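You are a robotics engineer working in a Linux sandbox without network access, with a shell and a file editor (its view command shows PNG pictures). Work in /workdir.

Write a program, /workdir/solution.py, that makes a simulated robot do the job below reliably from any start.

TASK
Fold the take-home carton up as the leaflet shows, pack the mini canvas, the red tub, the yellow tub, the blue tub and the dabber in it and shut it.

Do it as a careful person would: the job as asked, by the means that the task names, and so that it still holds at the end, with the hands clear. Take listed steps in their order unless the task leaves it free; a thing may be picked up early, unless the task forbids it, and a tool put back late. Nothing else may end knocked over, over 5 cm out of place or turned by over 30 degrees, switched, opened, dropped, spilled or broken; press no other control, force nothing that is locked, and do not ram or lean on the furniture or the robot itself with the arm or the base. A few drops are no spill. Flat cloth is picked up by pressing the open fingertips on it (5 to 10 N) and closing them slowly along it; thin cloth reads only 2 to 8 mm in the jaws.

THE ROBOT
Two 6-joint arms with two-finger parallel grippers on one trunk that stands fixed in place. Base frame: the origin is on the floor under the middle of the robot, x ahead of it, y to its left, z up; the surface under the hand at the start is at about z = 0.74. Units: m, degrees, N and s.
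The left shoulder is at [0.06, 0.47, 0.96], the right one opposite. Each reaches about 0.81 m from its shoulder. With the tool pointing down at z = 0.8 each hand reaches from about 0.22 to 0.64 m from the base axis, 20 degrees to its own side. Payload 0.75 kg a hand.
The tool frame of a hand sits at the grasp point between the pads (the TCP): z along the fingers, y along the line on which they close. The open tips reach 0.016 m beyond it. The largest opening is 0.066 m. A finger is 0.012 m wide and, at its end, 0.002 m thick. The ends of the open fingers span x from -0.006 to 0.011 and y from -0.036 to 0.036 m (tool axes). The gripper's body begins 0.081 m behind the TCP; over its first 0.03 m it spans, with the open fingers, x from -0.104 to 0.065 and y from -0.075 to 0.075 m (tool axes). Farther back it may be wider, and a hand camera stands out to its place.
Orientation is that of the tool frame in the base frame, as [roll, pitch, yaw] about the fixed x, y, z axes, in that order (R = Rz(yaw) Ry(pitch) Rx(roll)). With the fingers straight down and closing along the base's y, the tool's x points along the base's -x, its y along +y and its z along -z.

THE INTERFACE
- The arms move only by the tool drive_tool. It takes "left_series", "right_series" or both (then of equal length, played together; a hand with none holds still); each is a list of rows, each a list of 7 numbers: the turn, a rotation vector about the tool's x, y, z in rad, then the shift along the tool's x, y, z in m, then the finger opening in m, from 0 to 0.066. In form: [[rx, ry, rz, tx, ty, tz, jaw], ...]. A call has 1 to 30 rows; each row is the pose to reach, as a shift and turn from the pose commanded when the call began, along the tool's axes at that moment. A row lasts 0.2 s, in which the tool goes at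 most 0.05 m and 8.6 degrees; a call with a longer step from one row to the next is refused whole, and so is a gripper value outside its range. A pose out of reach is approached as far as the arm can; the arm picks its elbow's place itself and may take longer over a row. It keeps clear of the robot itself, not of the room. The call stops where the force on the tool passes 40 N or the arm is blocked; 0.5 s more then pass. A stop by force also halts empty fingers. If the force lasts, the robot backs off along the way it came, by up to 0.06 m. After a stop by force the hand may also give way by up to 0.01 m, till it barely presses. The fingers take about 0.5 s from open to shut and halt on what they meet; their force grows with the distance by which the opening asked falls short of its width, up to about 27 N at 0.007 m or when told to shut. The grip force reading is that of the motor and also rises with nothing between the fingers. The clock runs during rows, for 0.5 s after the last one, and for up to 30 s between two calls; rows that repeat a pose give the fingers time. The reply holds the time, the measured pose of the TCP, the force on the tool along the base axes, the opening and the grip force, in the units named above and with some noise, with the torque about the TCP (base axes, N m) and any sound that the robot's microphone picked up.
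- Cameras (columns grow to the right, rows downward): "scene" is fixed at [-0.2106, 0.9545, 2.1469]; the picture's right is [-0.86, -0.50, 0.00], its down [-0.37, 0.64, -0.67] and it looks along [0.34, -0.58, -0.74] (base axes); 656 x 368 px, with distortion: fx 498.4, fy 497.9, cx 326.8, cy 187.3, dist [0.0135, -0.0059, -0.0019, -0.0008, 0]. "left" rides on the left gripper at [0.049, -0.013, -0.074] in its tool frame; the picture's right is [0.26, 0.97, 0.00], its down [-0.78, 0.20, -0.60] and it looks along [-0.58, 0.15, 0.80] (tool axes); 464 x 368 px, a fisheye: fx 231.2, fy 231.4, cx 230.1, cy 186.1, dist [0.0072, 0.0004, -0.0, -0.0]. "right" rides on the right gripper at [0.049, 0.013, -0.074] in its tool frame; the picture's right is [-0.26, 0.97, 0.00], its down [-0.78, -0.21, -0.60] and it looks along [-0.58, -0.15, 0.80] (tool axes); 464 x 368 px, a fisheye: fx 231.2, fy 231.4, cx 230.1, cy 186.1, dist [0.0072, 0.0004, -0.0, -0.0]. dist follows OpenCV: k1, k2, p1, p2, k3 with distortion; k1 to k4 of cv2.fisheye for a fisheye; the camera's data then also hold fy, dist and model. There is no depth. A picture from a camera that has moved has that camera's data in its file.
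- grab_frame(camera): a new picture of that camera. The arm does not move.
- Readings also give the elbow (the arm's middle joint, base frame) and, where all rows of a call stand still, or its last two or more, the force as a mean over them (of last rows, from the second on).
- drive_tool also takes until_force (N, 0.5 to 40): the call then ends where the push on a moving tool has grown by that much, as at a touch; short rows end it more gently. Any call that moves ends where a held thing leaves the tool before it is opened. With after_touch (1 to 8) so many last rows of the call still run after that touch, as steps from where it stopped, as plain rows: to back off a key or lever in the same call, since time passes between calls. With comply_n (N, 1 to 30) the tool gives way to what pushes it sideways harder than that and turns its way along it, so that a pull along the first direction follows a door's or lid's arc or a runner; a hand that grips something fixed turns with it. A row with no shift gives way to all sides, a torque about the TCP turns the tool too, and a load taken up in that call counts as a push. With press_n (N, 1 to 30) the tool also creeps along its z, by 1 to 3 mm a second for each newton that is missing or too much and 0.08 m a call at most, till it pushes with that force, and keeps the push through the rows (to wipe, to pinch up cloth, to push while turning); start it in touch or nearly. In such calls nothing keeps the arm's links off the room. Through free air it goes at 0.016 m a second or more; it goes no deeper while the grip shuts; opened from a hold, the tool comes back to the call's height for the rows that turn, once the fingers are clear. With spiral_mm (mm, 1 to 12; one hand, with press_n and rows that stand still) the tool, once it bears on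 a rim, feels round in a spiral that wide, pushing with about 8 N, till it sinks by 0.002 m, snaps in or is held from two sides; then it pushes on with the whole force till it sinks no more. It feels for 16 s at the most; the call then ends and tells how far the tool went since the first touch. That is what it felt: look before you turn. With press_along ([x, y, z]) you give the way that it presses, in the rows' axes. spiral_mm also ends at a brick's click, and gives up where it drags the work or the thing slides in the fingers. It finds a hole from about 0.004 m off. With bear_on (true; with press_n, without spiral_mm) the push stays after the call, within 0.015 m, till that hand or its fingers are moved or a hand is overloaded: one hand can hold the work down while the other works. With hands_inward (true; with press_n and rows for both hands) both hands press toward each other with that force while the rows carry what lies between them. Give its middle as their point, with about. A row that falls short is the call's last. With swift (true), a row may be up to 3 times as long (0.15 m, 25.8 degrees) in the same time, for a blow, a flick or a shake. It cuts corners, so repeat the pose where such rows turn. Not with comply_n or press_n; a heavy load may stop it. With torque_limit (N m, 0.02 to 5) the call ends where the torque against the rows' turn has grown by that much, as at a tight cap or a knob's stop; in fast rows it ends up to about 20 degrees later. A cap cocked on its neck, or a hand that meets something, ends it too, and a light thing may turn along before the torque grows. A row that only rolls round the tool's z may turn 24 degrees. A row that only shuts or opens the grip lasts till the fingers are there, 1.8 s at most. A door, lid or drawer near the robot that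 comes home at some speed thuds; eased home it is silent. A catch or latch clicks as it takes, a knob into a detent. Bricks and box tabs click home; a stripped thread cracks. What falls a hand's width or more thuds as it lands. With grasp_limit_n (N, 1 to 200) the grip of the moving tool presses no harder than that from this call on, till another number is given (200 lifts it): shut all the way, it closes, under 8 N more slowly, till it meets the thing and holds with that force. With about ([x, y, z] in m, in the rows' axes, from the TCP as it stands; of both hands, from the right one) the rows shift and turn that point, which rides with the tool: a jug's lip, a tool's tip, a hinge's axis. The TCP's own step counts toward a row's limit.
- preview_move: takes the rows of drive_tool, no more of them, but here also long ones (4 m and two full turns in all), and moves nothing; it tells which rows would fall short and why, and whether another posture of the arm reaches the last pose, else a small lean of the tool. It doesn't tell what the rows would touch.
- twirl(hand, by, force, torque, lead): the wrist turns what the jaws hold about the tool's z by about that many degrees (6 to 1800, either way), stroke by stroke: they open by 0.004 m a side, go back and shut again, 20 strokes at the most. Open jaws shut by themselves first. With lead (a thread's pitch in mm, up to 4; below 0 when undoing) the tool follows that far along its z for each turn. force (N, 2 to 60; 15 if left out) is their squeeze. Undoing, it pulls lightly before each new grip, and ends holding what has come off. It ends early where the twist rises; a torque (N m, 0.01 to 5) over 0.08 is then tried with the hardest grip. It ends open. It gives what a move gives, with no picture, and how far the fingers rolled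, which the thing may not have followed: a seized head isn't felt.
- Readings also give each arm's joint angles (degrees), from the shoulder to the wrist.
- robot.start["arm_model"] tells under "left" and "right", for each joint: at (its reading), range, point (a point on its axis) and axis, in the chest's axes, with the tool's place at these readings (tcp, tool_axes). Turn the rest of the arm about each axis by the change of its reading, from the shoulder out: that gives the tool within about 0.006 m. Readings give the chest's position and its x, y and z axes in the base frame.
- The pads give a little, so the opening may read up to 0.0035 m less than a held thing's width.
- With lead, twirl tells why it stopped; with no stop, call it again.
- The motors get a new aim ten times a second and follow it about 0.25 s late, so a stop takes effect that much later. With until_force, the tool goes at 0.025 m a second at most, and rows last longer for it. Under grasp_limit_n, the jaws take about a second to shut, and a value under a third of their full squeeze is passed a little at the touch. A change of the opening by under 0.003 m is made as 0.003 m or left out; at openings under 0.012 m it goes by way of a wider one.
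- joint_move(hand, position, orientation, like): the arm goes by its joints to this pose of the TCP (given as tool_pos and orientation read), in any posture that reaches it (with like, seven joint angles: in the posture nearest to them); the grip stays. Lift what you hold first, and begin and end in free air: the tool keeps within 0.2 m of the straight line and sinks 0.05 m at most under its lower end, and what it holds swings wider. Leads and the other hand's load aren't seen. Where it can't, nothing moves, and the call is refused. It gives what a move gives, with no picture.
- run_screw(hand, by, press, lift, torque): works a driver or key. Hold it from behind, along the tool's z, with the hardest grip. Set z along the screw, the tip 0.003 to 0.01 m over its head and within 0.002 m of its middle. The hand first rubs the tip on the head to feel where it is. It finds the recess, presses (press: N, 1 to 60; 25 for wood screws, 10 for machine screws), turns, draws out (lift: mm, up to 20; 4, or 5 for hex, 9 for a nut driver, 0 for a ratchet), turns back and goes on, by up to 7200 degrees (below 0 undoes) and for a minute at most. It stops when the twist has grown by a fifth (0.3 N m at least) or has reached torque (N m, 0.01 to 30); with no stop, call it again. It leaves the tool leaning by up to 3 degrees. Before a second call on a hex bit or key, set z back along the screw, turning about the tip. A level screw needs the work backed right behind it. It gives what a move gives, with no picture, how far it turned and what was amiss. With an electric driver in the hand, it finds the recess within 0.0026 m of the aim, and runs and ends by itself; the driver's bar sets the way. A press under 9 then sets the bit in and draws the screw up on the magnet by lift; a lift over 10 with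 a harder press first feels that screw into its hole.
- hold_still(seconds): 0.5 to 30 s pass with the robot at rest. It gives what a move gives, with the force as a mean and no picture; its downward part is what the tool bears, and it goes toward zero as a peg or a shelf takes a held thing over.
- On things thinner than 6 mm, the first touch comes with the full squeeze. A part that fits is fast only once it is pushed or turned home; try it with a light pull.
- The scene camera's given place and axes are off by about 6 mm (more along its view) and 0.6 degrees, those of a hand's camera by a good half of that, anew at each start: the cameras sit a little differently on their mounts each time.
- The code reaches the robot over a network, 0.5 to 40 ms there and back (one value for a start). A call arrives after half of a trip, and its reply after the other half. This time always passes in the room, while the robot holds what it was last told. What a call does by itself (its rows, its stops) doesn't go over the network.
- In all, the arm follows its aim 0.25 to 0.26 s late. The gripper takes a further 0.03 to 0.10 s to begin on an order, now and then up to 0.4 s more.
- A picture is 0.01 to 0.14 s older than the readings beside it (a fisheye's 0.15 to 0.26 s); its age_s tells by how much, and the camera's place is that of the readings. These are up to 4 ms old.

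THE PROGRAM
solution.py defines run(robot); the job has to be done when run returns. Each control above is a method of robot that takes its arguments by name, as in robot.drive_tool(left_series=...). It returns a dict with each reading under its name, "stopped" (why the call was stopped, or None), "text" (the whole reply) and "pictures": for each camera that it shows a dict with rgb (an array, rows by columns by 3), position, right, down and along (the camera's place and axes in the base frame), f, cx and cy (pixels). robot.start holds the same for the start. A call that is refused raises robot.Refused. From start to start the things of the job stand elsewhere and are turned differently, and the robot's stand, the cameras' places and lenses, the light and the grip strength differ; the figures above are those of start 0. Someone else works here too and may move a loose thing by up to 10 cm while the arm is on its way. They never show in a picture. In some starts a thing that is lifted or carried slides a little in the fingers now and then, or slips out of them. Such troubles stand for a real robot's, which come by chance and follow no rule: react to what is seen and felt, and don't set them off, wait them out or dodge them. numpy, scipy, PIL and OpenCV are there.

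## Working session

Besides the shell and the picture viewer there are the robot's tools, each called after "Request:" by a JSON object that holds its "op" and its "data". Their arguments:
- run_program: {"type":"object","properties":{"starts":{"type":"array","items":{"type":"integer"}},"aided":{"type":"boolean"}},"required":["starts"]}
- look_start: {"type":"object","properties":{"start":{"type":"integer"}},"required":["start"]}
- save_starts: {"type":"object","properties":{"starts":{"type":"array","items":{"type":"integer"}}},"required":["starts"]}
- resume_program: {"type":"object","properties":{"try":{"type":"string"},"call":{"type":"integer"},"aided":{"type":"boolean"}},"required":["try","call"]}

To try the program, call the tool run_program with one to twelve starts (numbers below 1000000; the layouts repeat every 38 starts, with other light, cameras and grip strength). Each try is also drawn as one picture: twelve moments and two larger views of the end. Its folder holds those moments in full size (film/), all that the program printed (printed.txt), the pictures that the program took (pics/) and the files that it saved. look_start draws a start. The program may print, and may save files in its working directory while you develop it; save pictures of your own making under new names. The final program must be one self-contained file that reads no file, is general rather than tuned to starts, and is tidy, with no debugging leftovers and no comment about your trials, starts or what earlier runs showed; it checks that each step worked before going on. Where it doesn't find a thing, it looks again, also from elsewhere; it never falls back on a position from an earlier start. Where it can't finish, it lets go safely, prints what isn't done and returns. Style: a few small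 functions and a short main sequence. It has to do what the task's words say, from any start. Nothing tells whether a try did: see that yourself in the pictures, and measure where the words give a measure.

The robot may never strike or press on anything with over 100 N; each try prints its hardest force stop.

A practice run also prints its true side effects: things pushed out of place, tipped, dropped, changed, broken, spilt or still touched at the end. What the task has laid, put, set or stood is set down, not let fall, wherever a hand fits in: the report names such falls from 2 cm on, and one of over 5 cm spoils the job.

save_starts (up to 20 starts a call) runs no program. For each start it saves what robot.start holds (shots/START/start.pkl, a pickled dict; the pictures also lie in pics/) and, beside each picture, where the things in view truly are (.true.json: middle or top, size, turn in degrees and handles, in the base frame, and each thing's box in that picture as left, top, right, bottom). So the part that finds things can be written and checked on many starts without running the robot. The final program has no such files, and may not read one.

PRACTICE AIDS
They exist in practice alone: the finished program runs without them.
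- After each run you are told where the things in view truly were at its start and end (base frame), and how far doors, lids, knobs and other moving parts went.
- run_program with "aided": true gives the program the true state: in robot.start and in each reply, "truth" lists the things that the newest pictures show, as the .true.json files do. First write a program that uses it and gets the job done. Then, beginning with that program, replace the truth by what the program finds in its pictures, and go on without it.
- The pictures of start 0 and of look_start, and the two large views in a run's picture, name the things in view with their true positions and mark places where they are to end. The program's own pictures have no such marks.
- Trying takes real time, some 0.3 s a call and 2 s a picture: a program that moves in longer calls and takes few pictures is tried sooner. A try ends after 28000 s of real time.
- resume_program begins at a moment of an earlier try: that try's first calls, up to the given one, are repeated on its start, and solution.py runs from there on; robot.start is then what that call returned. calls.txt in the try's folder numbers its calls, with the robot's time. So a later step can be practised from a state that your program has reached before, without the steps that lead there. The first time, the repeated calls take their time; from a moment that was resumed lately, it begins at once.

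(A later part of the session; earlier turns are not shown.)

```bash
cd /workdir; cat src/11_job.py; cat src/08_plan.py
```

```text
# ---------------------------------------------------------------- The job

GOOD, MOVE_COST, HOPELESS = 4, 2.5, -14

# For each flap the hand that folds it. Then, for lifting it and for laying it over: places along the crease for that hand,
# places for the other hand, and how far inside the crease that one holds.
FLAPS = dict(side=('right', ([-15], [-15, 0, 15], 134), ([-45, -60, -25], [40, 20, 60], 114)),
             wing=('left', ([220], [205, 190], 132), ([280, 295, 260], [195, 215, 175], 108)),
             flap=('left', ([0], [0, -20, 20], 145), ([0], [0], 145)),
             front=('right', ([0], [0, -20, 20], 140), ([-30, -45, -10], [55, 35, 75], 120)))


def stand(rig, name):
    """The next action toward standing a flap up."""
    hand, *places = FLAPS[name.rstrip('LR')]
    action, (alongs, *hold) = (lay, places[1]) if rig.angle(name) > 38 else (lift, places[0])
    return action(rig, name, hand, alongs, (name, *hold))


def turn_in(rig, name):
    return fold_ear(rig, name, 'right' if name.startswith('fear') else 'left')


def make_front(rig, name):
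    wall, lip = rig.angle(name), rig.angle('top', 'inner')
    if wall + lip < 36:
        return stand(rig, name)
    return crease_lip(rig) if lip < 42 - 6 * rig.tried['crease_lip'] else roll_front(rig)


def make_back(rig, name):
    return lift_lid(rig) if rig.angle(name, 'lid') < 5 and rig.tried['lift_lid'] < 2 + rig.tried['raise_back'] else raise_back(rig)


def stood(rig, name): return rig.angle(name) + 10 * (max(rig.angle(ear + name[-1]) for ear in ('fear', 'bear')) > 30)
def rolled(rig, name): return bool(rig.locked) or rig.tried['squeezed'] > 2 and rig.angle(name, 'top', 'inner') > 250
def lifted(rig, name): return rig.angle(name, 'lid')
def closed(rig, name): return min(rig.angle('back', name) - 90, rig.angle('back') + 4, rig.angle('flap') + 50)


# A step takes actions till its progress reaches aim, or after some repeats least. It is taken up again if its progress
# falls below keep before its stage is over. home is where the carton best lies for it.
Step = collections.namedtuple('Step', 'what name action progress aim least keep home')
STAGES = [[*(Step('the sides', name, stand, stood, 76, 70, 68, (0.39, -0.11, 5)) for name in ('sideR', 'sideL')),
           *(Step('the ears', name, turn_in, Rig.angle, 60, 55, 45, (0.385, -0.07, 6)) for name in ('fearR', 'fearL')),
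           *(Step('the ears', name, turn_in, Rig.angle, 84, 76, 0, (0.385, -0.07, 6)) for name in ('bearR', 'bearL')),
           Step('the front wall', 'front', make_front, rolled, 1, 1, 0, (0.4, -0.08, 0))],
          [*(Step('the wings', name, stand, Rig.angle, 88, 85, 80, (0.39, -0.135, -1)) for name in ('wingR', 'wingL')),
           Step('the flap', 'flap', stand, Rig.angle, 55, 50, 40, (0.39, -0.135, -1)),
           *(Step('the back wall', name, turn_in, Rig.angle, 80, 74, 70, (0.385, -0.085, 0)) for name in ('bearR', 'bearL'))],
          [Step('the back wall', 'back', make_back, lifted, 31, 27, 0, (0.385, -0.085, 0))],
          [Step('the ' + name, name, pack, packed, 1, 1, 1, (0.385, -0.085, 0)) for name in PLACES],
          [Step('the lid', 'lid', shut, closed, 85, 83, 0, (0.385, -0.085, 0))]]


def survey(rig):
    """Finds the blank, the table's edge and the boards."""
    views = views_from(rig, STATIONS[1]) + views_from(rig, STATIONS[0])
    for hand, camera in rig.camera.items():
        camera.tint = table_tint([view for view in views if view.hand == hand])
    T = find(views[:2], carton_shape({}), np.array([0.43, -0.1, TABLE_Z]), 0.2, range(-48, 49, 4), 0.005)[1]
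    rig.belief = rig.belief.placed(T)
    if not rig.adopt(views, [rig.belief]):
        recover(rig)
    rig.near_edge, rig.far_edge = table_edge(views), max(rig.far_edge, rig.belief.points()[:, 0].max() + 0.01)
    for view in views[2:]:
        score, T = find([view], [('board', BOARD)], [0.48, 0, TABLE_Z] + 0.41 * OUTWARD[view.hand], 0.22, range(0, 180, 6), 0.004)
        print(f' board {score:.2f}', T[:2, 3].round(3), round(yaw_of(T)), 'edge', round(rig.near_edge, 3)) #dev
        rig.boards += [T] * int(score > 0.25)


def suspected(rig, T):
    """The states in which the last action may have left a carton that lies at about T."""
    loose = rig.belief.placed(T, 0.008).guessing(rig.belief.angles(), 2.5)
    return [loose.guessing(outcome).guessing(rig.locked, 1.5) for outcome in (*filter(None, rig.outcomes), {})]


def recover(rig):
    """Gets both hands clear, and finds the carton again from one station after another."""
    rig.retreat()
    for station in STATIONS[1:] + STATIONS[:1]:
        try:
            views, was = views_from(rig, station), rig.belief.carton()
        except Upset:
            rig.retreat()
            continue
        T = find(views, carton_shape(rig.belief.angles()), was[:3, 3], 0.15, yaw_of(was) + np.arange(-48, 49, 4), 0.005)[1]
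        if rig.adopt(views, suspected(rig, was) + suspected(rig, T)):
            return
    raise GaveUp("the carton can't be made out")


def review(rig):
    """Lifts the hands off the carton and looks at what has become of it."""
    for hand in sorted(HANDS, key=lambda hand: norm(rig.arm[hand].push)):
        rig.withdraw([hand])
    views = rig.views(HANDS)
    if not rig.adopt(views, suspected(rig, rig.belief.carton())):
        raise Upset('the carton does not look as expected')
    before = rig.belief.angles() #dev
    rig.belief = rig.belief.mended(views, rig.locked)
    for n in HINGES: abs(before[n] - rig.angle(n)) > 6 and print('MENDED', n, round(before[n]), round(rig.angle(n)), rig.truth.get(n, {}).get('now')) #dev


def perform(rig, plan):
    rig.doing = plan.__name__
    try:
        next(plan, None)
        if rig.outcomes:
            review(rig)
    except Upset as why:
        print('UPSET', rig.robot.n, why) #dev
        recover(rig)
    rig.report() #dev
    rig.tried[rig.doing] += 1
    rig.outcomes = []


def rating(rig, plan):
    rig.doing = plan.__name__
    return next(plan)


def move_carton(rig, target):
    return (carry if max(rig.angle('sideL'), rig.angle('sideR')) > 55 else slide)(rig, target)


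def better_place(rig, step, score):
    """A place near the step's home where its next action would go clearly better than here, if there is one.
    Where room is short, the card may nudge a board."""
    real, here = rig.belief, rig.belief.carton()
    card, home = apply(inv(here), real.points()[::5]), np.array([max(step.home[0], rig.near_edge + 0.09), *step.home[1:]])
    def at(cell): return on_table(*home + np.multiply(cell, [0.02, 0.02, 10]))
    def fits(T): return T[0, 3] > rig.near_edge + 0.05 and apply(T, card)[:, 0].max() < rig.far_edge
    def crowding(T): return max(0, 6 - min(rig.off_boards(apply(between(here, T, t), card)) for t in (0.6, 1))) / 5

    prices = {cell: crowding(at(cell)) for cell in itertools.product(range(-2, 4), range(-5, 6), range(-3, 4)) if fits(at(cell))}
    cells, values, best = [cell for cell in prices if prices[cell] < 4.5], {}, (0, 0, 0)
    while cells and len(values) < (10 if max(score, values.get(best, score)) > -1 else 30) and values.get(best, -np.inf) < GOOD:
        cell = min(cells, key=lambda cell: norm(np.subtract(cell, best)) + 0.3 * norm(cell) + 0.4 * prices[cell])
        cells.remove(cell)
        rig.belief = real.placed(at(cell))
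        value, rig.belief = rating(rig, step.action(rig, step.name)) - prices[cell], real
        values[cell] = min(value, rating(rig, move_carton(rig, at(cell))) + GOOD) if value > score + MOVE_COST else value
        best = max(values, key=values.get)
    print(f' here {score:.1f};', *(f'{cell} {value:.1f}'.replace(', ', ',') for cell, value in values.items())) #dev
    return at(best) if values.get(best, -np.inf) > score + MOVE_COST else None


def attempt(rig, step):
    """Takes a step's next action, after moving the carton if the arms can't do it well where it lies."""
    for may_move in (True, True, False):
        mark(rig, step) #dev
        plan = step.action(rig, step.name)
        score = rating(rig, plan)
        target = better_place(rig, step, score) if may_move and score < GOOD - MOVE_COST else None
        if target is None:
            break
        move = move_carton(rig, target)
        rating(rig, move)
        print('MOVE', move.__name__, target[:2, 3].round(3), round(yaw_of(target))) #dev
        perform(rig, move)
    if score < HOPELESS:
        raise GaveUp(f'the hands have no way to get at {step.what}')
    print('ACT', step.name, plan.__name__, round(score, 1)) #dev
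    perform(rig, plan)


def work_through(rig, stage):
    """Works at the first step of a stage that is not done, or has come undone, till none is left."""
    tried = collections.defaultdict(collections.Counter)
    while True:
        step = next((step for step in stage if step.progress(rig, step.name) < rig.bars.get(step, step.aim)), None)
        rig.bars.update({done: done.keep for done in stage[:stage.index(step) if step else None]})
        if step is None:
            return
        rig.tried = tried[step]
        if rig.tried['attempts'] >= 20:
            raise GaveUp(f'{step.what} failed time after time')
        rig.tried['attempts'] += 1
        attempt(rig, step)
        rig.bars[step] = np.interp(rig.tried[rig.doing], [1, 3], [step.aim, step.least])


def stand_back(rig):
    """Puts back whatever is still held, and parks the hands."""
    try:
        for hand, arm in rig.arm.items():
            if arm.load:
                rig.travel({hand: raised(arm.load.taken_at, 50)})
                set_down(rig, hand, arm.load.taken_at)
        rig.withdraw()
        rig.travel({})
    except Upset:
        rig.retreat()


def run(robot):
    rig = Rig(robot)
    try:
        survey(rig)
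        for stage in STAGES:
            work_through(rig, stage)
            rig.locked = TRAY
    except (GaveUp, Upset) as why:
        to_do = (step.what for stage in STAGES for step in stage if rig.bars.get(step) != step.keep)
        print(f'Stopped: {why}. Not done:', ', '.join(dict.fromkeys(to_do)))
    stand_back(rig)
# ---------------------------------------------------------------- Choosing how the hands stand

LEANS = (-30, -18, -8, 8, 18, 30)
FRAIL = ('fearR', 'fearL', 'bearR', 'bearL', 'wingR', 'wingL')


class Stance:
    """A hand astride a crease. Places are in mm: x outward from the crease, y along it, z up from the parent panel.
    The hand leans along the crease and tilts across it; side says which finger is the outer one."""

    def __init__(self, rig, hand, name, along, lean, tilt, side):
        self.rig, self.hand, self.name, self.along, self.lean, self.tilt, self.side = rig, hand, name, along, lean, tilt, side
        self.key, self.frame, self.score = (rig.doing, hand, name, lean, side), None, -np.inf

    def locate(self, panels):
        parent, point, axis, _ = PANELS[self.name]
        out = np.cross(Z, axis)
        self.frame = panels[NAMES.index(parent)] @ pose(np.column_stack([out, -axis, Z]), point + abs(axis) * self.along / 1000 + Z * CARD / 2)

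    def look(self, **doubts):
        self.rig.check(self.hand, **doubts)
        self.locate(self.rig.belief.frames())

    def enter(self, row):
        self.rig.enter({self.hand: row})

    def axes(self, tilt=0.):
        return rot(Y, -self.tilt - tilt) @ rot(X, self.lean) @ downward(self.side * X)

    def row(self, finger, x, z, gap, tilt=0., push=STILL, y=0., jaw=None):
        """Puts the inner (-1) or outer (1) fingertip, or their middle (0), at a place; tilt leans the wrist inward."""
        R = self.axes(tilt)
        corner = TIP + [-0.0049 * np.clip(R[2, 0] * 12, -1, 1), finger * self.side * gap / 2000, 0]
        return self.frame @ pose(R, np.array([x, y, z]) / 1000 - R @ corner), max(0, gap if jaw is None else jaw) / 1000, self.frame[:3, :3] @ push

    def bulge(self, finger, toward, depth):
        """How far the finger's last stretch stands out from its tip in a direction."""
        R = self.axes()
        foot = 3.7 - 4.9 * np.clip(R[2, 0] * 12, -1, 1)
        corners = [(x - foot, finger * self.side * y, -d) for d in (0, depth) for x in (-1.2 - .346 * d, 8.6 + .209 * d) for y in (.092 * d, 2.2 + .406 * d)]
        return (corners @ R.T @ toward).max()


def some(rows):
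    return [rows[k] for k in sorted({round(k) for k in np.linspace(0, len(rows) - 1, 6)})]


def strained(hand, row):
    """The pose that has to be commanded for a row's push."""
    q = solve(hand, row[0])
    return chain(hand, q + row[2] @ jacobian(hand, q)[3:, :6] / STIFFNESS)[0]


def ease(hand, rows):
    """A score for how far these rows keep the arm from its limits; it is good above 4 and doubtful below 0."""
    play = comfort(hand, [row[0] for row in rows])
    return min(15, play, 4 * play - 9)


def finger_room(rig, T, gap, card):
    """The least distance in mm from the fingers to the boards, the robot's stand and some points of the card."""
    tips, shanks = fingertips(T, gap), fingertips(shifted(T, -0.07 * T[:3, 2]), gap + 0.04)
    stand = self_room(np.vstack([tips, shanks]), np.array([0.006, 0.006, 0.03, 0.03]), ())
    return min(rig.off_boards(tips) - 6, stand, 1000 * norm(card[:, None] - apply(T, [-0.025 * Z, -0.045 * Z])).min(initial=1) - 15)


def choose(rig, hand, name, path, alongs, tilts=(0,), leans=LEANS, cost=0.12, beside=(), later=None, clear_of=()):
    """The stance in which a path leaves the arm the most play, beside the other hand's rows and with the fingers clear of some panels.
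    Early places and tilts, small leans and untried stances are preferred."""
    panels, hurdles = rig.belief.frames(), rig.belief.guessing(later or {}).frames()
    card = rig.belief.points()[np.isin(EDGE_PANEL, [NAMES.index(panel) for panel in clear_of])]
    commanded = [balls(other(hand), strained(other(hand), row)) for row in beside]
    beside, best, bar = [balls(other(hand), row[0]) for row in beside], None, -np.inf
    for along, tilt, lean, side in itertools.product(alongs, tilts, sorted(leans, key=abs), (1, -1)):
        stance = Stance(rig, hand, name, along, lean, tilt, side)
        price, stale = cost * abs(lean) + min(2, 20 * cost) * tilts.index(tilt) + abs(along - alongs[0]) / 20, 2 * min(2, rig.tried[stance.key])
        if 15 - price - stale < bar:
            continue
        stance.locate(panels)
        rows = path(stance)
        price += abs(solve(hand, rows[0][0]) - rig.arm[hand].q).max() / 100
        stance.score = ease(hand, rows) - price
        for row in some(rows):
            if stance.score - stale > bar:
                room = min(rig.room(hand, row[0], hurdles, beside), finger_room(rig, *row[:2], card), self_room(*balls(hand, strained(hand, row)), commanded) + 8)
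                stance.score = min(stance.score, room / 2 - price)
        if stance.score - stale > bar:
            best, bar = stance, stance.score - stale
    return best


def approach(rig, places):
    """Brings the open hands over the first rows of their stances, by so many mm, and checks the carton from there."""
    rig.tried.update(stance.key for stance in places)
    print(' stances', *[f'{s.name} {s.hand[0]} along {s.along:.0f} lean {s.lean} tilt {s.tilt} side {s.side} score {s.score:.1f};' for s in places]) #dev
    rig.travel({stance.hand: rig.above(row[0], height) for stance, (row, height) in places.items()})
    rig.check(*(stance.hand for stance in places))
    for stance in places:
        stance.locate(rig.belief.frames())


def bear(rig, hand, reading):
    """Presses down where a hand stands till the arm's force reading is about that."""
    arm = rig.arm[hand]
    for _ in range(4):
        force = max(2, norm(arm.push))
        more = np.clip(0.6 * (reading - norm(arm.force)), -3, min(7, 22 - force))
        if abs(more) < 1.5:
            break
        rig.drive({hand: [(None, arm.jaw, -(force + more) * Z)]})


def brace(row, force):
    """The holding hand's push against the working hand's row."""
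    return -force * Z - 0.7 * row[2] * [1, 1, 0]


class Team:
    """One hand works at a crease while the shut fingertips of the other hold the carton down on the table.
    hold gives a crease, places along it and a distance inside it for that hand."""

    def __init__(self, rig, hand, name, path, alongs, hold, hold_tilts=(0, 15, -15, 30, -30, 42, -42), later=None, **ranges):
        self.rig, self.hand, self.arm, self.force, self.reading = rig, hand, rig.arm[hand], 0., 0.
        self.inside = hold[2] if callable(hold[2]) else lambda stance: hold[2]

        def worker(beside): return choose(rig, hand, name, path, alongs, beside=beside, later=later, **ranges)

        def holder(rows, beside):
            push = brace(max(rows, key=lambda row: norm(row[2][:2])), 10)
            def spot(stance): return [(*stance.row(1, -self.inside(stance), 0, 0)[:2], push)]
            stance = choose(rig, other(hand), hold[0], spot, hold[1], hold_tilts, (-42, -30, -15, 0, 15, 30, 42), 0.03, beside, later, FRAIL)
            return stance, spot(stance)

        def worse(pair): return min(stance.score for stance in pair)

        alone, pairs = path(worker(())), []
        for beside in (some(alone), ()):
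            if not pairs or worse(pairs[0]) < 4:
                first = worker(holder(alone, beside)[1])
                second, spot = holder(path(first), some(path(first)))
                pairs.append((first if first.score > 5 else worker(spot), second))
        self.worker, self.holder = max(pairs, key=worse)
        self.score = min(self.worker.score, self.holder.score, 500 * (apply(self.held()[0], TIP)[0] - rig.near_edge - 0.006))

    def held(self, height=0., force=0.):
        return self.holder.row(1, -self.inside(self.holder), height, 0, push=-force * Z)

    def begin(self, row, height=40, reading=25):
        """Brings the working hand over its first row, presses the carton down and looks where that has left it."""
        rig, hand = self.rig, self.holder.hand
        approach(rig, {self.worker: (row, height), self.holder: (self.held(), 65)})
        rig.drive({hand: [self.held(35), self.held(8), self.held(0, 4)]}, jaws_first=True, grasp_limit_n=200)
        if (rig.tool(hand) - self.held()[0])[2, 3] > 0.009:
            raise Upset('the holding hand has landed on an edge')
        bear(rig, hand, reading)
        self.force, self.reading = norm(rig.arm[hand].push), reading
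        self.worker.look(shift=0.006)

    def miss(self):
        """How far the working hand is short of its aim, in mm: outward as the real part, upward as the imaginary one."""
        x, _, z = (apply(self.rig.wanted(self.hand), TIP) - apply(self.rig.tool(self.hand), TIP)) @ self.worker.frame[:3, :3]
        return 1000 * complex(x, z)

    def skew(self):
        """By how much a push has to lean along the crease to aim at the holding hand, so that it does not turn the carton."""
        x, y, _ = (apply(self.rig.tool(self.holder.hand), TIP) - apply(self.rig.tool(self.hand), TIP)) @ self.worker.frame[:3, :3]
        return y / abs(x)

    def shake_off(self):
        """Rocks the working hand and lifts it further, for as long as the card clings to its fingers."""
        for _ in range(4):
            if norm(self.arm.force) < 12 and abs(self.miss()) < 15:
                break
            T = self.rig.wanted(self.hand)
            rocked = [about(apply(T, TIP), self.worker.frame[:3, 0], angle) @ T for angle in (12, -12, 0)]
            self.work([(at, self.arm.jaw, STILL) for at in (*rocked, raised(T, 15))], tag='SHAKE')

    def work(self, rows, every=99, tag='', **options):
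        """Drives the working hand under load, so many rows at a time, and braces the carton against it."""
        for k in range(0, len(rows), every):
            if k and norm(self.arm.force) < 22:
                self.arm.catch_up(0.7, 3)
            part = rows[k:k + every]
            braced = [(None, 0, brace(row, self.force)) for row in part]
            self.rig.drive({self.hand: part, self.holder.hand: braced}, **options)
            if tag: self.rig.state(f'{tag} /{self.force:.0f}', self.hand, self.holder.hand) #dev
            self.force = min(25, self.force + np.clip(0.5 * (self.reading - 2 - norm(self.rig.arm[self.holder.hand].force)), 0, 3))
        self.arm.trim = np.zeros(6)
```

```bash
cd /workdir; cat src/07_rig.py; cat src/05_track.py
```

```text
# ---------------------------------------------------------------- Moving the soft arms
# A row is a true pose of the tool, a finger opening and the force with which the hand is to push there.

STIFFNESS = np.radians([58, 175, 150, 60, 37, 10])
FRICTION = np.array([0.2, 0.85, 0.5, 0.6, 0.35, 0.75])
SAG = np.array([0, -0.25, 0.1, 0, 0, 0])
STAND = np.array([0.177, 0.836])  # x and z of the front top edge of the robot's own stand
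PARK = {hand: pose(downward(Y), [0.33, 0, 0.93] + 0.33 * OUTWARD[hand]) for hand in HANDS}


class Arm:
    """One arm's readings and commands."""

    def __init__(self, hand, reply):
        self.hand, self.jaw, self.load = hand, OPEN, None
        self.take(reply)
        self.restart()

    def take(self, reply):
        turn, place, joints, force, self.gap, self.grip = (
            reply[f'{self.hand}_{key}'] for key in ('orientation', 'tool_pos', 'joint angles', 'wrist_force', 'finger_gap', 'grasp_force'))
        self.read = pose(Rotation.from_euler('xyz', turn, degrees=True).as_matrix(), place)
        self.q, self.force = np.delete(joints, 2) * SENSE[self.hand], np.array(force)

    def restart(self):
        self.command, self.goal, self.aimed, self.push = self.read, self.read, self.q, STILL
        self.slack, self.trim = np.zeros(6), np.zeros(6)

    def opening(self):
        return self.jaw if self.load else OPEN

    def catch_up(self, share=1., most=2):
        """Adds to the next commands what the arm has fallen short by."""
        J = jacobian(self.hand, self.q)[:, :6] * np.repeat([0.1, 1], 3)[:, None]
        miss = np.r_[0.1 * turn_between(self.read, self.goal), (self.goal - self.read)[:3, 3]]
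        short = np.degrees(np.linalg.solve(J.T @ J + 1e-4 * np.eye(6), J.T @ miss))
        self.trim, self.aimed = self.trim + np.clip(share * short, -most, most), self.aimed - short

    def order(self, T, push):
        """The pose to command so that the arm comes to T, in spite of its friction, while it pushes with this force."""
        q = np.clip(self.aimed + (solve(self.hand, T) - self.aimed + 180) % 360 - 180, *JOINT_RANGE)
        self.slack = np.clip(self.slack + (q - self.aimed) / 0.3, -1, 1)
        self.aimed, self.goal, self.push = q, T, push
        give = self.slack * FRICTION + SAG + self.trim + push @ jacobian(self.hand, q)[3:, :6] / STIFFNESS
        return chain(self.hand, np.clip(q + give, *JOINT_RANGE))[0]


def way_points(starts, goals):
    """Even steps from one set of poses to another, turning as the joints would."""
    ends = {hand: (starts[hand], T, solve(hand, starts[hand]), solve(hand, T)) for hand, T in goals.items()}
    size = max(max(abs(q1 - q0).max() / 18, norm((B - A)[:3, 3]) / 0.07, norm(turn_between(A, B)) / 0.3) for A, B, q0, q1 in ends.values())
    return [{hand: pose(chain(hand, q0 + (q1 - q0) * t)[0][:3, :3], (A + (B - A) * t)[:3, 3]) for hand, (A, B, q0, q1) in ends.items()}
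            for t in np.linspace(0, 1, int(size + 1.95))[1:]]


def self_room(centres, radii, beside):
    """The least distance in mm from some spheres to the robot's stand and to the spheres of the other arm."""
    gaps = [(norm(centres[:, None] - others) - sizes).min(1) - 0.015 for others, sizes in beside]
    return 1000 * (np.min([norm(np.clip(centres[:, [0, 2]] - STAND, 0, None)), *gaps], 0) - radii).min()


class Rig:
    """The robot, and what is known of the things in front of it."""

    def __init__(self, robot):
        self.robot, self.belief = robot, Belief()
        self.arm = {hand: Arm(hand, robot.start) for hand in HANDS}
        self.camera = {hand: Camera(robot.start['pictures'][hand], arm.read, arm.gap) for hand, arm in self.arm.items()}
        self.near_edge, self.far_edge, self.boards, self.things = 0., 0.615, [], {}
        self.clicks, self.locked, self.outcomes = 0, {}, []
        self.doing, self.tried, self.bars = None, collections.Counter(), {}

    def tool(self, hand): return self.belief.true_tool(hand, self.arm[hand].read, self.arm[hand].q)
    def wanted(self, hand): return self.belief.true_tool(hand, self.arm[hand].goal, self.arm[hand].aimed)
    def as_read(self, hand, T): return self.belief.true_tool(hand, T, solve(hand, T), -1)
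    def angle(self, *names): return sum(self.belief.angles()[name] for name in names)
    def wait(self, seconds): self.take(self.robot.hold_still(seconds=seconds))

    def take(self, reply):
        """Notes a reply. The tabs' clicks tell that the tray is locked; an arm's errors drift as it moves and as its load changes."""
        self.clicks += sum(line.count('click') for line in reply['text'].split('\n') if 'heard' in line)
        if self.clicks >= len(SLOTS):
            self.locked = TRAY
        for hand, arm in self.arm.items():
            q, force = arm.q, arm.force
            arm.take(reply)
            moved = abs(arm.q - q)
            unrest = min(moved.max() / 3, 1) + norm(arm.force - force) / 15 * (moved.max() > 0.15)
            drift = np.radians(0.006 * moved + unrest * np.array([0.05, 0.05, 0.07, 0.2, 0.2, 0.2]))
            self.belief.loosen(Belief.ARM[hand], [*drift, *[min(moved.max(), 30) * 2e-5] * 3])

    def views(self, hands):
        time.sleep(0.25)
        return [View(self.robot.grab_frame(camera=hand)['pictures'][hand]['rgb'], self.camera[hand], self.arm[hand]) for hand in hands]

    def adopt(self, views, beliefs):
        """Takes over the one of these beliefs that fits the views best, if it fits at all."""
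        best = max((belief.seeing(views) for belief in beliefs), key=lambda belief: belief.score)
        self.told(views, beliefs, best) #dev
        if best.share > 0.5:
            self.belief = best
        for view in views:
            view.eye = self.belief.eye(view)
        return self.belief is best

    def check(self, *hands, guesses=({},), shift=0.002):
        """Looks at the carton, which may have been pushed by about shift, and will only go on if it is recognised."""
        views = self.views(hands)
        for doubt in (shift, 0.01 + shift):
            self.adopt(views, [self.belief.jostled(doubt).guessing(guess) for guess in guesses])
            if self.belief.views is views and self.belief.share > 0.65:
                break
        if self.belief.views is not views:
            raise Upset('the carton does not look as expected')

    def room(self, hand, T, panels=(), beside=()):
        """The least distance in mm from an arm to the table, the leaflet, these panels, the boards, the robot's stand and the other arm."""
        centres, radii = balls(hand, T)
        x, y, z = centres.T
        gaps = [z - TABLE_Z, np.maximum(self.far_edge + 0.36 * (z - TABLE_Z) - x, abs(y) - 0.22)]
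        for frame, bounds in zip(panels, HULLS):
            p = apply(inv(frame), centres)
            gaps.append(np.hypot(np.clip(beyond(bounds, p), 0, None), p[:, 2]))
        return min(1000 * (np.min(gaps, 0) - radii).min(), self.off_boards(centres, radii), self_room(centres, radii, beside))

    def off_boards(self, points, radii=0.):
        """The least distance in mm from these points or spheres to the boards and what lies on them."""
        gaps = [np.maximum(beyond(BOARD_HULL, apply(inv(board), points)), points[:, 2] - TABLE_Z - 0.026) - radii for board in self.boards]
        return 1000 * np.min(gaps, initial=1)

    def send(self, rows, **options):
        """Plays rows of commanded pose and opening, split so that no step and no call is too long."""
        even, limit = {hand: [] for hand in rows}, 3 if options.get('swift') else 1
        for step in zip(*(zip([(self.arm[hand].command,)] + series, series) for hand, series in rows.items())):
            count = int(max(max(norm((b[0] - a[0])[:3, 3]) / 0.049, norm(turn_between(a[0], b[0])) / 0.148) for a, b in step) / limit) + 1
            for hand, (a, b) in zip(rows, step):
                even[hand] += [(between(a[0], b[0], (i + 1) / count), b[1]) for i in range(count)]
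        while even[hand]:
            done = self.play({hand: series[:30] for hand, series in even.items()}, options)
            rest = {hand: series[done:] for hand, series in even.items()}
            if done < min(30, len(even[hand])):
                return self.send(rest, **options)
            even = rest

    def play(self, rows, options):
        """Makes one call and returns how many rows it took. Card that slips from the fingers ends a call, but is no upset."""
        call = {}
        for hand, series in rows.items():
            arm = self.arm[hand]
            local = [(inv(arm.command) @ T, float(np.clip(jaw, 0, OPEN))) for T, jaw in series]
            call[hand + '_series'] = [[*Rotation.from_matrix(T[:3, :3]).as_rotvec().tolist(), *T[:3, 3].tolist(), jaw] for T, jaw in local]
        try:
            reply = self.robot.drive_tool(**call, **options)
        except self.robot.Refused as refusal:
            raise Upset(refusal) from None
        self.take(reply)
        slipped = re.search(r'row (\d+).*left the tool', reply['stopped'] or '')
        for hand, series in rows.items():
            arm = self.arm[hand]
            arm.command, arm.jaw = arm.read if slipped else series[-1][0], series[-1][1]
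        if slipped and not any(arm.load for arm in self.arm.values()):
            return int(slipped[1]) - 1
        if reply['stopped'] or 'out of reach' in reply['text']:
            for hand in rows:
                self.arm[hand].restart()
            raise Upset(reply['stopped'] or 'a pose was out of reach')
        return len(series)

    def drive(self, plans, step=0.03, turn=7., jaws_first=False, **options):
        """Takes each hand through its rows, all together and in even steps. In a row without a pose the hand stays."""
        rows, knots = {hand: [] for hand in plans}, []
        jaws_first = jaws_first and any(abs(plan[0][1] - self.arm[hand].jaw) > 0.008 for hand, plan in plans.items())
        for hand, plan in plans.items():
            arm = self.arm[hand]
            rows[hand] += [(arm.command, plan[0][1])] * bool(jaws_first)
            line = [(arm.goal, plan[0][1] if jaws_first else arm.jaw, arm.push)]
            line += [(arm.goal if T is None else self.as_read(hand, T), jaw, push) for T, jaw, push in plan]
            knots.append(zip(line, line[1:]))
        for ends in zip(*knots):
            count = int(max(max(norm((b[0] - a[0])[:3, 3]) / step, np.degrees(norm(turn_between(a[0], b[0]))) / turn) for a, b in ends)) + 1
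            for (hand, (a, b)), t in itertools.product(zip(plans, ends), np.arange(1, count + 1) / count):
                rows[hand].append((self.arm[hand].order(between(a[0], b[0], t), a[2] + (b[2] - a[2]) * t), a[1] + (b[1] - a[1]) * t))
        self.send(rows, **options)

    def enter(self, rows, within=0.002):
        """Brings hands exactly to these rows, which lie in free air."""
        grip = {} if any(self.arm[hand].load for hand in rows) else dict(grasp_limit_n=200)
        self.drive({hand: [row] for hand, row in rows.items()}, jaws_first=True, **grip)
        off = [hand for hand, row in rows.items() if norm(apply(row[0], TIP) - apply(self.tool(hand), TIP)) > within
               or norm(turn_between(self.tool(hand), row[0])) > 15 * within]
        for hand in off:
            self.arm[hand].catch_up()
        if off:
            self.drive({hand: [rows[hand]] for hand in off})

    def above(self, T, height):
        """A pose raised by at least height in mm, and so far that open fingers clear the card even if the arm sags."""
        card = self.belief.points()
        lacking = [card[norm(card[:, :2] - tip[:2]) < 0.04, 2].max(initial=0) + 0.03 - tip[2] for tip in fingertips(T, OPEN)]
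        return raised(T, max(height, 1000 * max(lacking)))

    def travel(self, goals):
        """Up, across and down through free air, as high and as wide of the other hand as it takes. A hand without a goal parks."""
        goals, starts = {**PARK, **goals}, {hand: self.wanted(hand) for hand in HANDS}
        card, panels = self.belief.points(), self.belief.frames()

        def aloft(hand, T, higher, wider):
            line = np.linspace(apply(starts[hand], TIP), apply(goals[hand], TIP), 12)
            ceiling = card[norm(card[:, None, :2] - line[:, :2]).min(1) < 0.07, 2].max(initial=0.795) + 0.035 + higher
            return shifted(T, Z * max(0, ceiling - apply(T, TIP)[2]) + wider * OUTWARD[hand])

        routes = []
        for detour in ((0, 0), (0, 0.04), (0.04, 0), (0.04, 0.04), (0.04, 0.09), (0.09, 0.09)):
            up, over = ({hand: aloft(hand, T, *detour) for hand, T in poses.items()} for poses in (starts, goals))
            across = way_points(up, over)
            play = min((self.room(hand, at[hand], panels, [balls(other(hand), at[other(hand)])]) for at in across[:-1] for hand in HANDS), default=99)
            routes.append((play, way_points(starts, up) + across + way_points(over, goals) if len(across) > 1 else way_points(starts, goals)))
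            if play > 8:
                break
        route = max(routes, key=lambda option: option[0])[1] or [goals]
        for arm in self.arm.values():
            arm.trim = np.zeros(6)
        self.drive({hand: [(at[hand], arm.opening(), STILL) for at in route] for hand, arm in self.arm.items()}, 0.1, 22, swift=True)

    def withdraw(self, hands=HANDS):
        """Lifts hands straight off the work and opens them."""
        plans = {}
        for hand in hands:
            arm, T = self.arm[hand], self.wanted(hand)
            clear = self.above(T, 0)
            top = raised(clear, max(0, 1000 * (TABLE_Z + 0.1 - apply(clear, TIP)[2])))
            if (top - T)[2, 3] > 0.004 or arm.jaw < arm.opening():
                arm.trim = np.zeros(6)
                plans[hand] = [(between(T, clear, 0.15), arm.jaw, STILL), (clear, arm.jaw, STILL), (top, arm.opening(), STILL)]
        if plans:
            self.drive(plans, 0.045)

    def retreat(self):
        """Lets go of the card and lifts one hand after the other after an upset, and brings the commands back in step with the arms."""
        for aside in (0, 0.04, 0.04, 0.04):
            try:
                for hand in sorted(HANDS, key=lambda hand: -apply(self.tool(hand), TIP)[2]):
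                    arm, T = self.arm[hand], self.tool(hand)
                    jaw = arm.jaw if arm.load or arm.gap < 0.0015 else max(arm.jaw, arm.gap + 0.016)
                    top = shifted(raised(T, max(15, 1000 * (0.87 - T[2, 3]))), aside * (X * (T[0, 3] < 0.34) + 0.4 * OUTWARD[hand]))
                    arm.trim = np.zeros(6)
                    self.drive({hand: [(at, jaw, STILL) for at in (T, T, raised(T, 15), top)]})
                for hand, arm in self.arm.items():
                    q = np.clip(solve(hand, arm.read), *JOINT_RANGE)
                    T = chain(hand, q)[0]
                    turn, like = Rotation.from_matrix(T[:3, :3]).as_euler('xyz', degrees=True), np.insert(q * SENSE[hand], 2, 0)
                    self.take(self.robot.joint_move(hand=hand, position=T[:3, 3].tolist(), orientation=turn.tolist(), like=like.tolist()))
                    arm.restart()
                    arm.command = T
                return
            except (Upset, self.robot.Refused):
                continue


# ---------------------------------------------------------------- Keeping track of the carton

class Belief:
    """A Kalman filter over the carton's pose, its crease angles and the errors of both arms."""
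    ANGLES, ARM = slice(6, 20), {'left': slice(20, 29), 'right': slice(29, 38)}

    def __init__(self):
        self.start, self.x = on_table(0, 0, 0), np.zeros(38)
        self.P = np.diag(np.square([0.003] * 20 + [*np.radians([0.5, 0.6, 0.8, 2, 2, 2]), 0.002, 0.002, 0.002] * 2))
        self.views, self.score, self.edges, self.found = None, 0., np.zeros(len(NAMES)), np.zeros(len(NAMES))

    @property
    def share(self): return self.found.sum() / (self.edges.sum() + 5)
    def carton(self): return turned(self.start, self.x[:3], self.x[3:6])
    def angles(self): return dict(zip(HINGES, np.degrees(self.x[self.ANGLES])))
    def frames(self): return self.carton() @ np.array([*fold(self.angles()).values()])
    def loosen(self, part, sd): self.P[part, part] += np.diag(np.square(sd))

    def points(self):
        frames = self.frames()[EDGE_PANEL]
        return np.einsum('nij,nj->ni', frames[:, :3, :3], EDGE_POINT) + frames[:, :3, 3]

    def anew(self, parts=(), values=(), sds=()):
        """A copy with some parts of the state set afresh."""
        new = Belief()
        new.start, new.x, new.P = self.start, self.x.copy(), self.P.copy()
        for i, value, sd in zip(parts, values, sds):
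            new.P[i, :] = new.P[:, i] = 0
            new.x[i], new.P[i, i] = value, sd ** 2
        return new

    def guessing(self, angles, sd=7):
        return self.anew([6 + HINGES.index(name) for name in angles], np.radians([*angles.values()]), [np.radians(sd)] * len(angles))

    def jostled(self, shift):
        """A copy in which the carton may have been pushed by about this much."""
        new = self.anew()
        new.loosen(slice(2, 5), [5 * shift, shift, shift])
        return new

    def placed(self, T, shift=0.012, turn=3):
        """A copy in which the carton lies flat on the table within about this much of a pose."""
        new = self.anew(range(6), [0] * 6, [0.003, 0.003, np.radians(turn), shift, shift, 0.0003])
        new.start = on_table(*T[:2, 3], yaw_of(T))
        return new

    def true_tool(self, hand, T, q, sense=1):
        """Where a tool that is read at T really is; with sense -1, the reverse."""
        error = sense * jacobian(hand, q) @ self.x[self.ARM[hand]]
        return turned(T, error[:3], error[3:])

    def eye(self, view):
        return self.true_tool(view.hand, view.read, view.q) @ view.camera.mount

    def sight(self, view):
        """The edges in view: pixel, normal, kind (face, far side of a cut, fold, flat crease), whether they lie against the
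        table, the derivative of their shift by the state, their panel and their weight."""
        frames, eye, project = self.frames(), self.eye(view), view.camera.project
        R, top, crease = frames[EDGE_PANEL, :3, :3], EDGE_POINT[:, 2] > 0, EDGE_CREASE >= 0
        bend = np.where(crease, self.x[5 + EDGE_CREASE], 0)
        out, up = np.einsum('nij,nj->ni', R, EDGE_OUT), R[:, :, 2] * np.where(top, 1, -1)[:, None]
        p = self.points() - out * (top * np.tan(np.clip(bend, 0, 2.1) / 2) * CARD / 2)[:, None]
        uv, far = project(p, eye), norm(eye[:3, 3] - p)
        face, cut = (((eye[:3, 3] - p) * normal).sum(1) / far > 0.05 for normal in (up, out))
        k = np.flatnonzero((face | cut & ~crease) & (uv > 3).all(1) & (uv < np.subtract(view.rgb.shape[1::-1], 4)).all(1) & (p[:, 2] > TABLE_Z - 0.02))
        k = k[view.fingers[uv[k, 1].astype(int), uv[k, 0].astype(int)] == 0]
        hits = panel_hits(frames, eye[:3, 3], p[k])
        for own in (EDGE_PANEL, np.where(crease, EDGE_CREASE, EDGE_PANEL)):
            hits[own[k], np.arange(len(k))] = np.inf
        clear = hits.min(0) > 1 - 0.0005 / far[k]
        k, backed = k[clear], np.isfinite(hits.min(0)[clear])
        p, uv, face, cut, crease, bend, out, up = (a[k] for a in (p, uv, face, cut, crease, bend, out, up))
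        by_shift = np.stack([(project(p + 1e-4 * e, eye) - uv) / 1e-4 for e in np.eye(3)], -1)
        along = np.einsum('nij,nj->ni', by_shift, np.cross(up, out))
        normal = along[:, ::-1] * [1, -1] / norm(along)[:, None]
        normal *= np.sign(np.einsum('ni,nij,nj->n', normal, by_shift, np.where(face[:, None], out, up)))[:, None]
        g = np.einsum('ni,nij->nj', normal, by_shift)
        J = np.zeros((len(k), 38))
        J[:, :6] = np.c_[np.cross(p - frames[0, :3, 3], g), g]
        for j, name in enumerate(HINGES):
            J[:, 6 + j] = MOVED_BY[EDGE_PANEL[k], j] * (np.cross(p - apply(frames[j + 1], PANELS[name][1]), g) @ frames[j + 1, :3, :3] @ PANELS[name][2])
        J[:, self.ARM[view.hand]] = -np.c_[np.cross(p - view.read[:3, 3], g), g] @ jacobian(view.hand, view.q)
        kind = np.where(crease, np.where(abs(bend) < 0.45, 3, 2), np.where(face, np.where(cut | ~backed, 0, 2), 1))
        thin = abs((g * up).sum(1)) * CARD < 2.5
        outline = ~backed & (kind != 3) & (~cut | crease | thin & (p[:, 2] > TABLE_Z + 0.015))
        weight = np.clip(norm(along) / 800, 0, 1) * ~(thin & (kind == 1)) * np.array([1, 0.5, 0.5, 0.25])[kind]
        return [a[weight > 0] for a in (uv, normal, kind, outline, J, EDGE_PANEL[k], weight)]

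    def fitted(self, view):
        """A copy that is fitted to a picture, with each panel's edges in view, those that were found, and a score to compare guesses by."""
        new, info = self.anew(), np.linalg.inv(self.P)
        for doubt in (1, 0.6, 0.35, 0.2, 0.12, 0.07, 0.04, 0, 0):
            uv, normal, kind, outline, J, panel, weight = new.sight(view)
            if len(uv) < 15:
                return self.anew()
            sd = np.clip(doubt * np.sqrt(((J @ self.P) * J).sum(1)), 0, 20) + 0.8
            d, strength, hidden = view.edge_profiles(uv, normal, kind, outline, int(min(40, 2.5 * np.percentile(sd, 90))))
            before, after = np.roll(strength, 1, 1), np.roll(strength, -1, 1)
            likely = ((strength >= before) & (strength > after) & (abs(d) < d[-1])) * np.clip((strength - 0.012) / 0.08, 0, 1) * (1 + strength)
            at = d + (d[1] - d[0]) * np.clip((after - before) / (2 * (2 * strength - before - after) + 1e-6), -0.5, 0.5)
            weight, change = weight * ~hidden, np.zeros(38)
            for _ in range(4):
                pull = likely * np.exp(-0.5 * ((at - (J @ change)[:, None]) / sd[:, None]) ** 2)
                total = pull.sum(1)
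                trust = weight / (total + 0.15) / (2 * sd) ** 2
                A = J.T @ (J * (trust * total)[:, None]) + info
                change = np.linalg.solve(A, J.T @ (trust * (pull * at).sum(1)) - info @ (new.x - self.x))
            new.x += change
        P, moved = np.linalg.inv(A), new.x - self.x
        new.edges, new.found = (np.bincount(panel, part, len(NAMES)) for part in (weight, weight * (total > 0.15)))
        new.P, new.score = (P + P.T) / 2, (1.7 * new.found - 0.7 * new.edges).sum() - 0.5 * moved @ info @ moved
        new.debug = uv, normal, kind, hidden, total, (pull * at).sum(1) / (total + 1e-9) #dev
        return new

    def seeing(self, views):
        """A copy that is fitted to those of the pictures that bear it out."""
        new, fits = self.anew(), []
        for view in views:
            fits.append(new.fitted(view))
            new = fits[-1] if fits[-1].share > 0.45 else new
        new.views = views
        new.score, new.edges, new.found = (sum(parts) for parts in zip(*((fit.score, fit.edges, fit.found) for fit in fits)))
        new.fits = " ".join(f"{fit.share:.2f}x{fit.edges.sum():.0f}" for fit in fits) #dev
        return new

    def mended(self, views, fixed):
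        """This fitted belief, or a clearly better one with other angles for the panels that fit worst."""
        best, lack = self, (self.edges - 1.3 * self.found) * [name in HINGES and name not in fixed for name in NAMES]
        for i in [i for i in lack.argsort()[:-3:-1] if lack[i] > 3]:
            angles = best.angles()[NAMES[i]] + np.array([0, -14, 14, -30, 30, -48])
            same, *others = (best.guessing({NAMES[i]: angle}, 6).seeing(views) for angle in angles[(angles > -25) & (angles < 115) | (angles == angles[0])])
            rivals = [rival for rival in others if rival.found[i] > max(same.found[i] + 4, 0.75 * rival.edges[i]) and rival.score > same.score + 6]
            best = max(rivals, key=lambda belief: belief.score, default=same if same.found[i] > best.found[i] + 4 else best)
        return best
```

```bash
cd /workdir; cat g.sh seg.sh r.sh b.sh; W=190 ./seg.sh 050_start51 0 30 | head -80
```

```text
#!/bin/bash
# very brief log
W=${W:-400} ./f.sh runs/$1/log.txt | sed 's/stopped in row [0-9]* //; s/the force on the tool passed its limit/F/; s/(the readings[^)]*)//; s/; the commanded pose is now the measured one//; s/np.float64//g; s/ hand)/)/; s/\[ */[/; s/  */ /g; s/0\.\([0-9][0-9][0-9]\)/.\1/g; s/start_flap/sf/; s/^ACT //; s/fold_ear/fe/; s/the carton does not look as expected/UNEXP/' | grep -v '^ *!! [0-9]* .*F at\|^ board' | sed 's/^ here \([^;]*\);.*/ here \1/' | cut -c1-${C:-130}
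#!/bin/bash
# seg.sh run from to: the log between two marks
awk -v a=$2 -v b=$3 '/^== mark/{on=($3>=a && $3<b)} on' runs/$1/log.txt | sed 's/stopped in row . //; s/the force on the tool passed its limit/F/; s/(the readings.*//; s/np.float64//g' | grep -v '^UPSET.*F at\|^== mark' | cut -c1-${W:-170}
#!/bin/bash
# r.sh try call "OPT" files...
T=$1; N=$2; shift 2; /workdir/b.sh "$@"
python3 - <<PY
import pickle,glob
S=pickle.load(open(sorted(glob.glob('/workdir/runs/$T*'))[0]+'/states.pkl','rb'))
open('/workdir/solution.py','a').write('\nRESUME=($N,%r)\n'%S[$N])
PY
#!/bin/bash
# b.sh "OPT dict" [extra dev files]: development build
cd /workdir; O=${1:-"{}"}; shift; { cat src/[01]*.py; echo; echo "OPT = $O"; cat dev/lab2.py; for f in "$@"; do cat dev/$f; done; } > solution.py; python3 -m py_compile solution.py
 here -18.2; (0,0,0) 3.6 (0,0,-1) 4.4
MOVE slide [ 0.39 -0.11] -5
 stances front r along 95 lean 15 tilt 0 side -1 score 13.2; back l along -104 lean 0 tilt 0 side 1 score 14.3;
 see 9 rl 0.93 0.87x86 0.93x263 mm+7
 see 18 lr 0.21 0.14x210 0.32x119 lid+4 mm+32 yaw-10
UPSET 18 the carton does not look as expected
 see 25 lr 0.12 0.19x101 0.08x227 back+6 bearL-10 mm+147 yaw+36
 see 28 lr 0.06 0.09x107 0.00x60 back+6 bearL-11 mm+143 yaw+35
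 see 31 lr 0.20 0.11x237 0.28x259 back+6 bearL-11 mm+65 yaw-6
 see 34 lr 0.16 0.21x37 0.00x11 back+6 bearL-11 mm+272 yaw+40
GAVEUP the carton can't be made out
```

```bash
cd /workdir; cut -c1-260 runs/050_start51/log.txt | head -60; cut -c1-420 runs/050_start51/calls.txt | sed -n 8,22p; ls runs/050_start51/pics | head -40
```

```text
 see 6 lrlr 0.95 0.92x143 0.92x237 0.89x48 0.95x536 mm+8
 board 0.56 [0.34  0.386] 96 edge 0.254
 board 0.56 [ 0.404 -0.418] 150 edge 0.254
== mark 6 sideR
 here -18.2; (0,0,0) 3.6 (0,0,-1) 4.4
MOVE slide [ 0.39 -0.11] -5
 stances front r along 95 lean 15 tilt 0 side -1 score 13.2; back l along -104 lean 0 tilt 0 side 1 score 14.3;
 see 9 rl 0.93 0.87x86 0.93x263 mm+7
 see 18 lr 0.21 0.14x210 0.32x119 lid+4 mm+32 yaw-10
UPSET 18 the carton does not look as expected
 see 25 lr 0.12 0.19x101 0.08x227 back+6 bearL-10 mm+147 yaw+36
 see 28 lr 0.06 0.09x107 0.00x60 back+6 bearL-11 mm+143 yaw+35
 see 31 lr 0.20 0.11x237 0.28x259 back+6 bearL-11 mm+65 yaw-6
 see 34 lr 0.16 0.21x37 0.00x11 back+6 bearL-11 mm+272 yaw+40
GAVEUP the carton can't be made out
== mark 34 end
8 10.4 s grab_frame
9 10.4 s grab_frame
10 12.1 s drive_tool
11 12.8 s drive_tool
12 13.9 s drive_tool
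13 16.3 s drive_tool
14 17.4 s drive_tool
15 19.5 s drive_tool
16 21.3 s drive_tool
17 21.6 s grab_frame
18 21.6 s grab_frame
19 23.1 s drive_tool
20 24.4 s drive_tool
21 25.2 s joint_move
22 26.0 s joint_move
000_left.json
000_left.png
000_right.json
000_right.png
000_scene.json
000_scene.png
002_left.json
002_left.png
003_right.json
003_right.png
005_left.json
005_left.png
006_right.json
006_right.png
009_right.json
009_right.png
010_left.json
010_left.png
020_left.json
020_left.png
021_right.json
021_right.png
028_left.json
028_left.png
029_right.json
029_right.png
031_left.json
031_left.png
032_right.json
032_right.png
034_left.json
034_left.png
035_right.json
035_right.png
038_left.json
038_left.png
039_right.json
039_right.png
041_scene.json
041_scene.png
```

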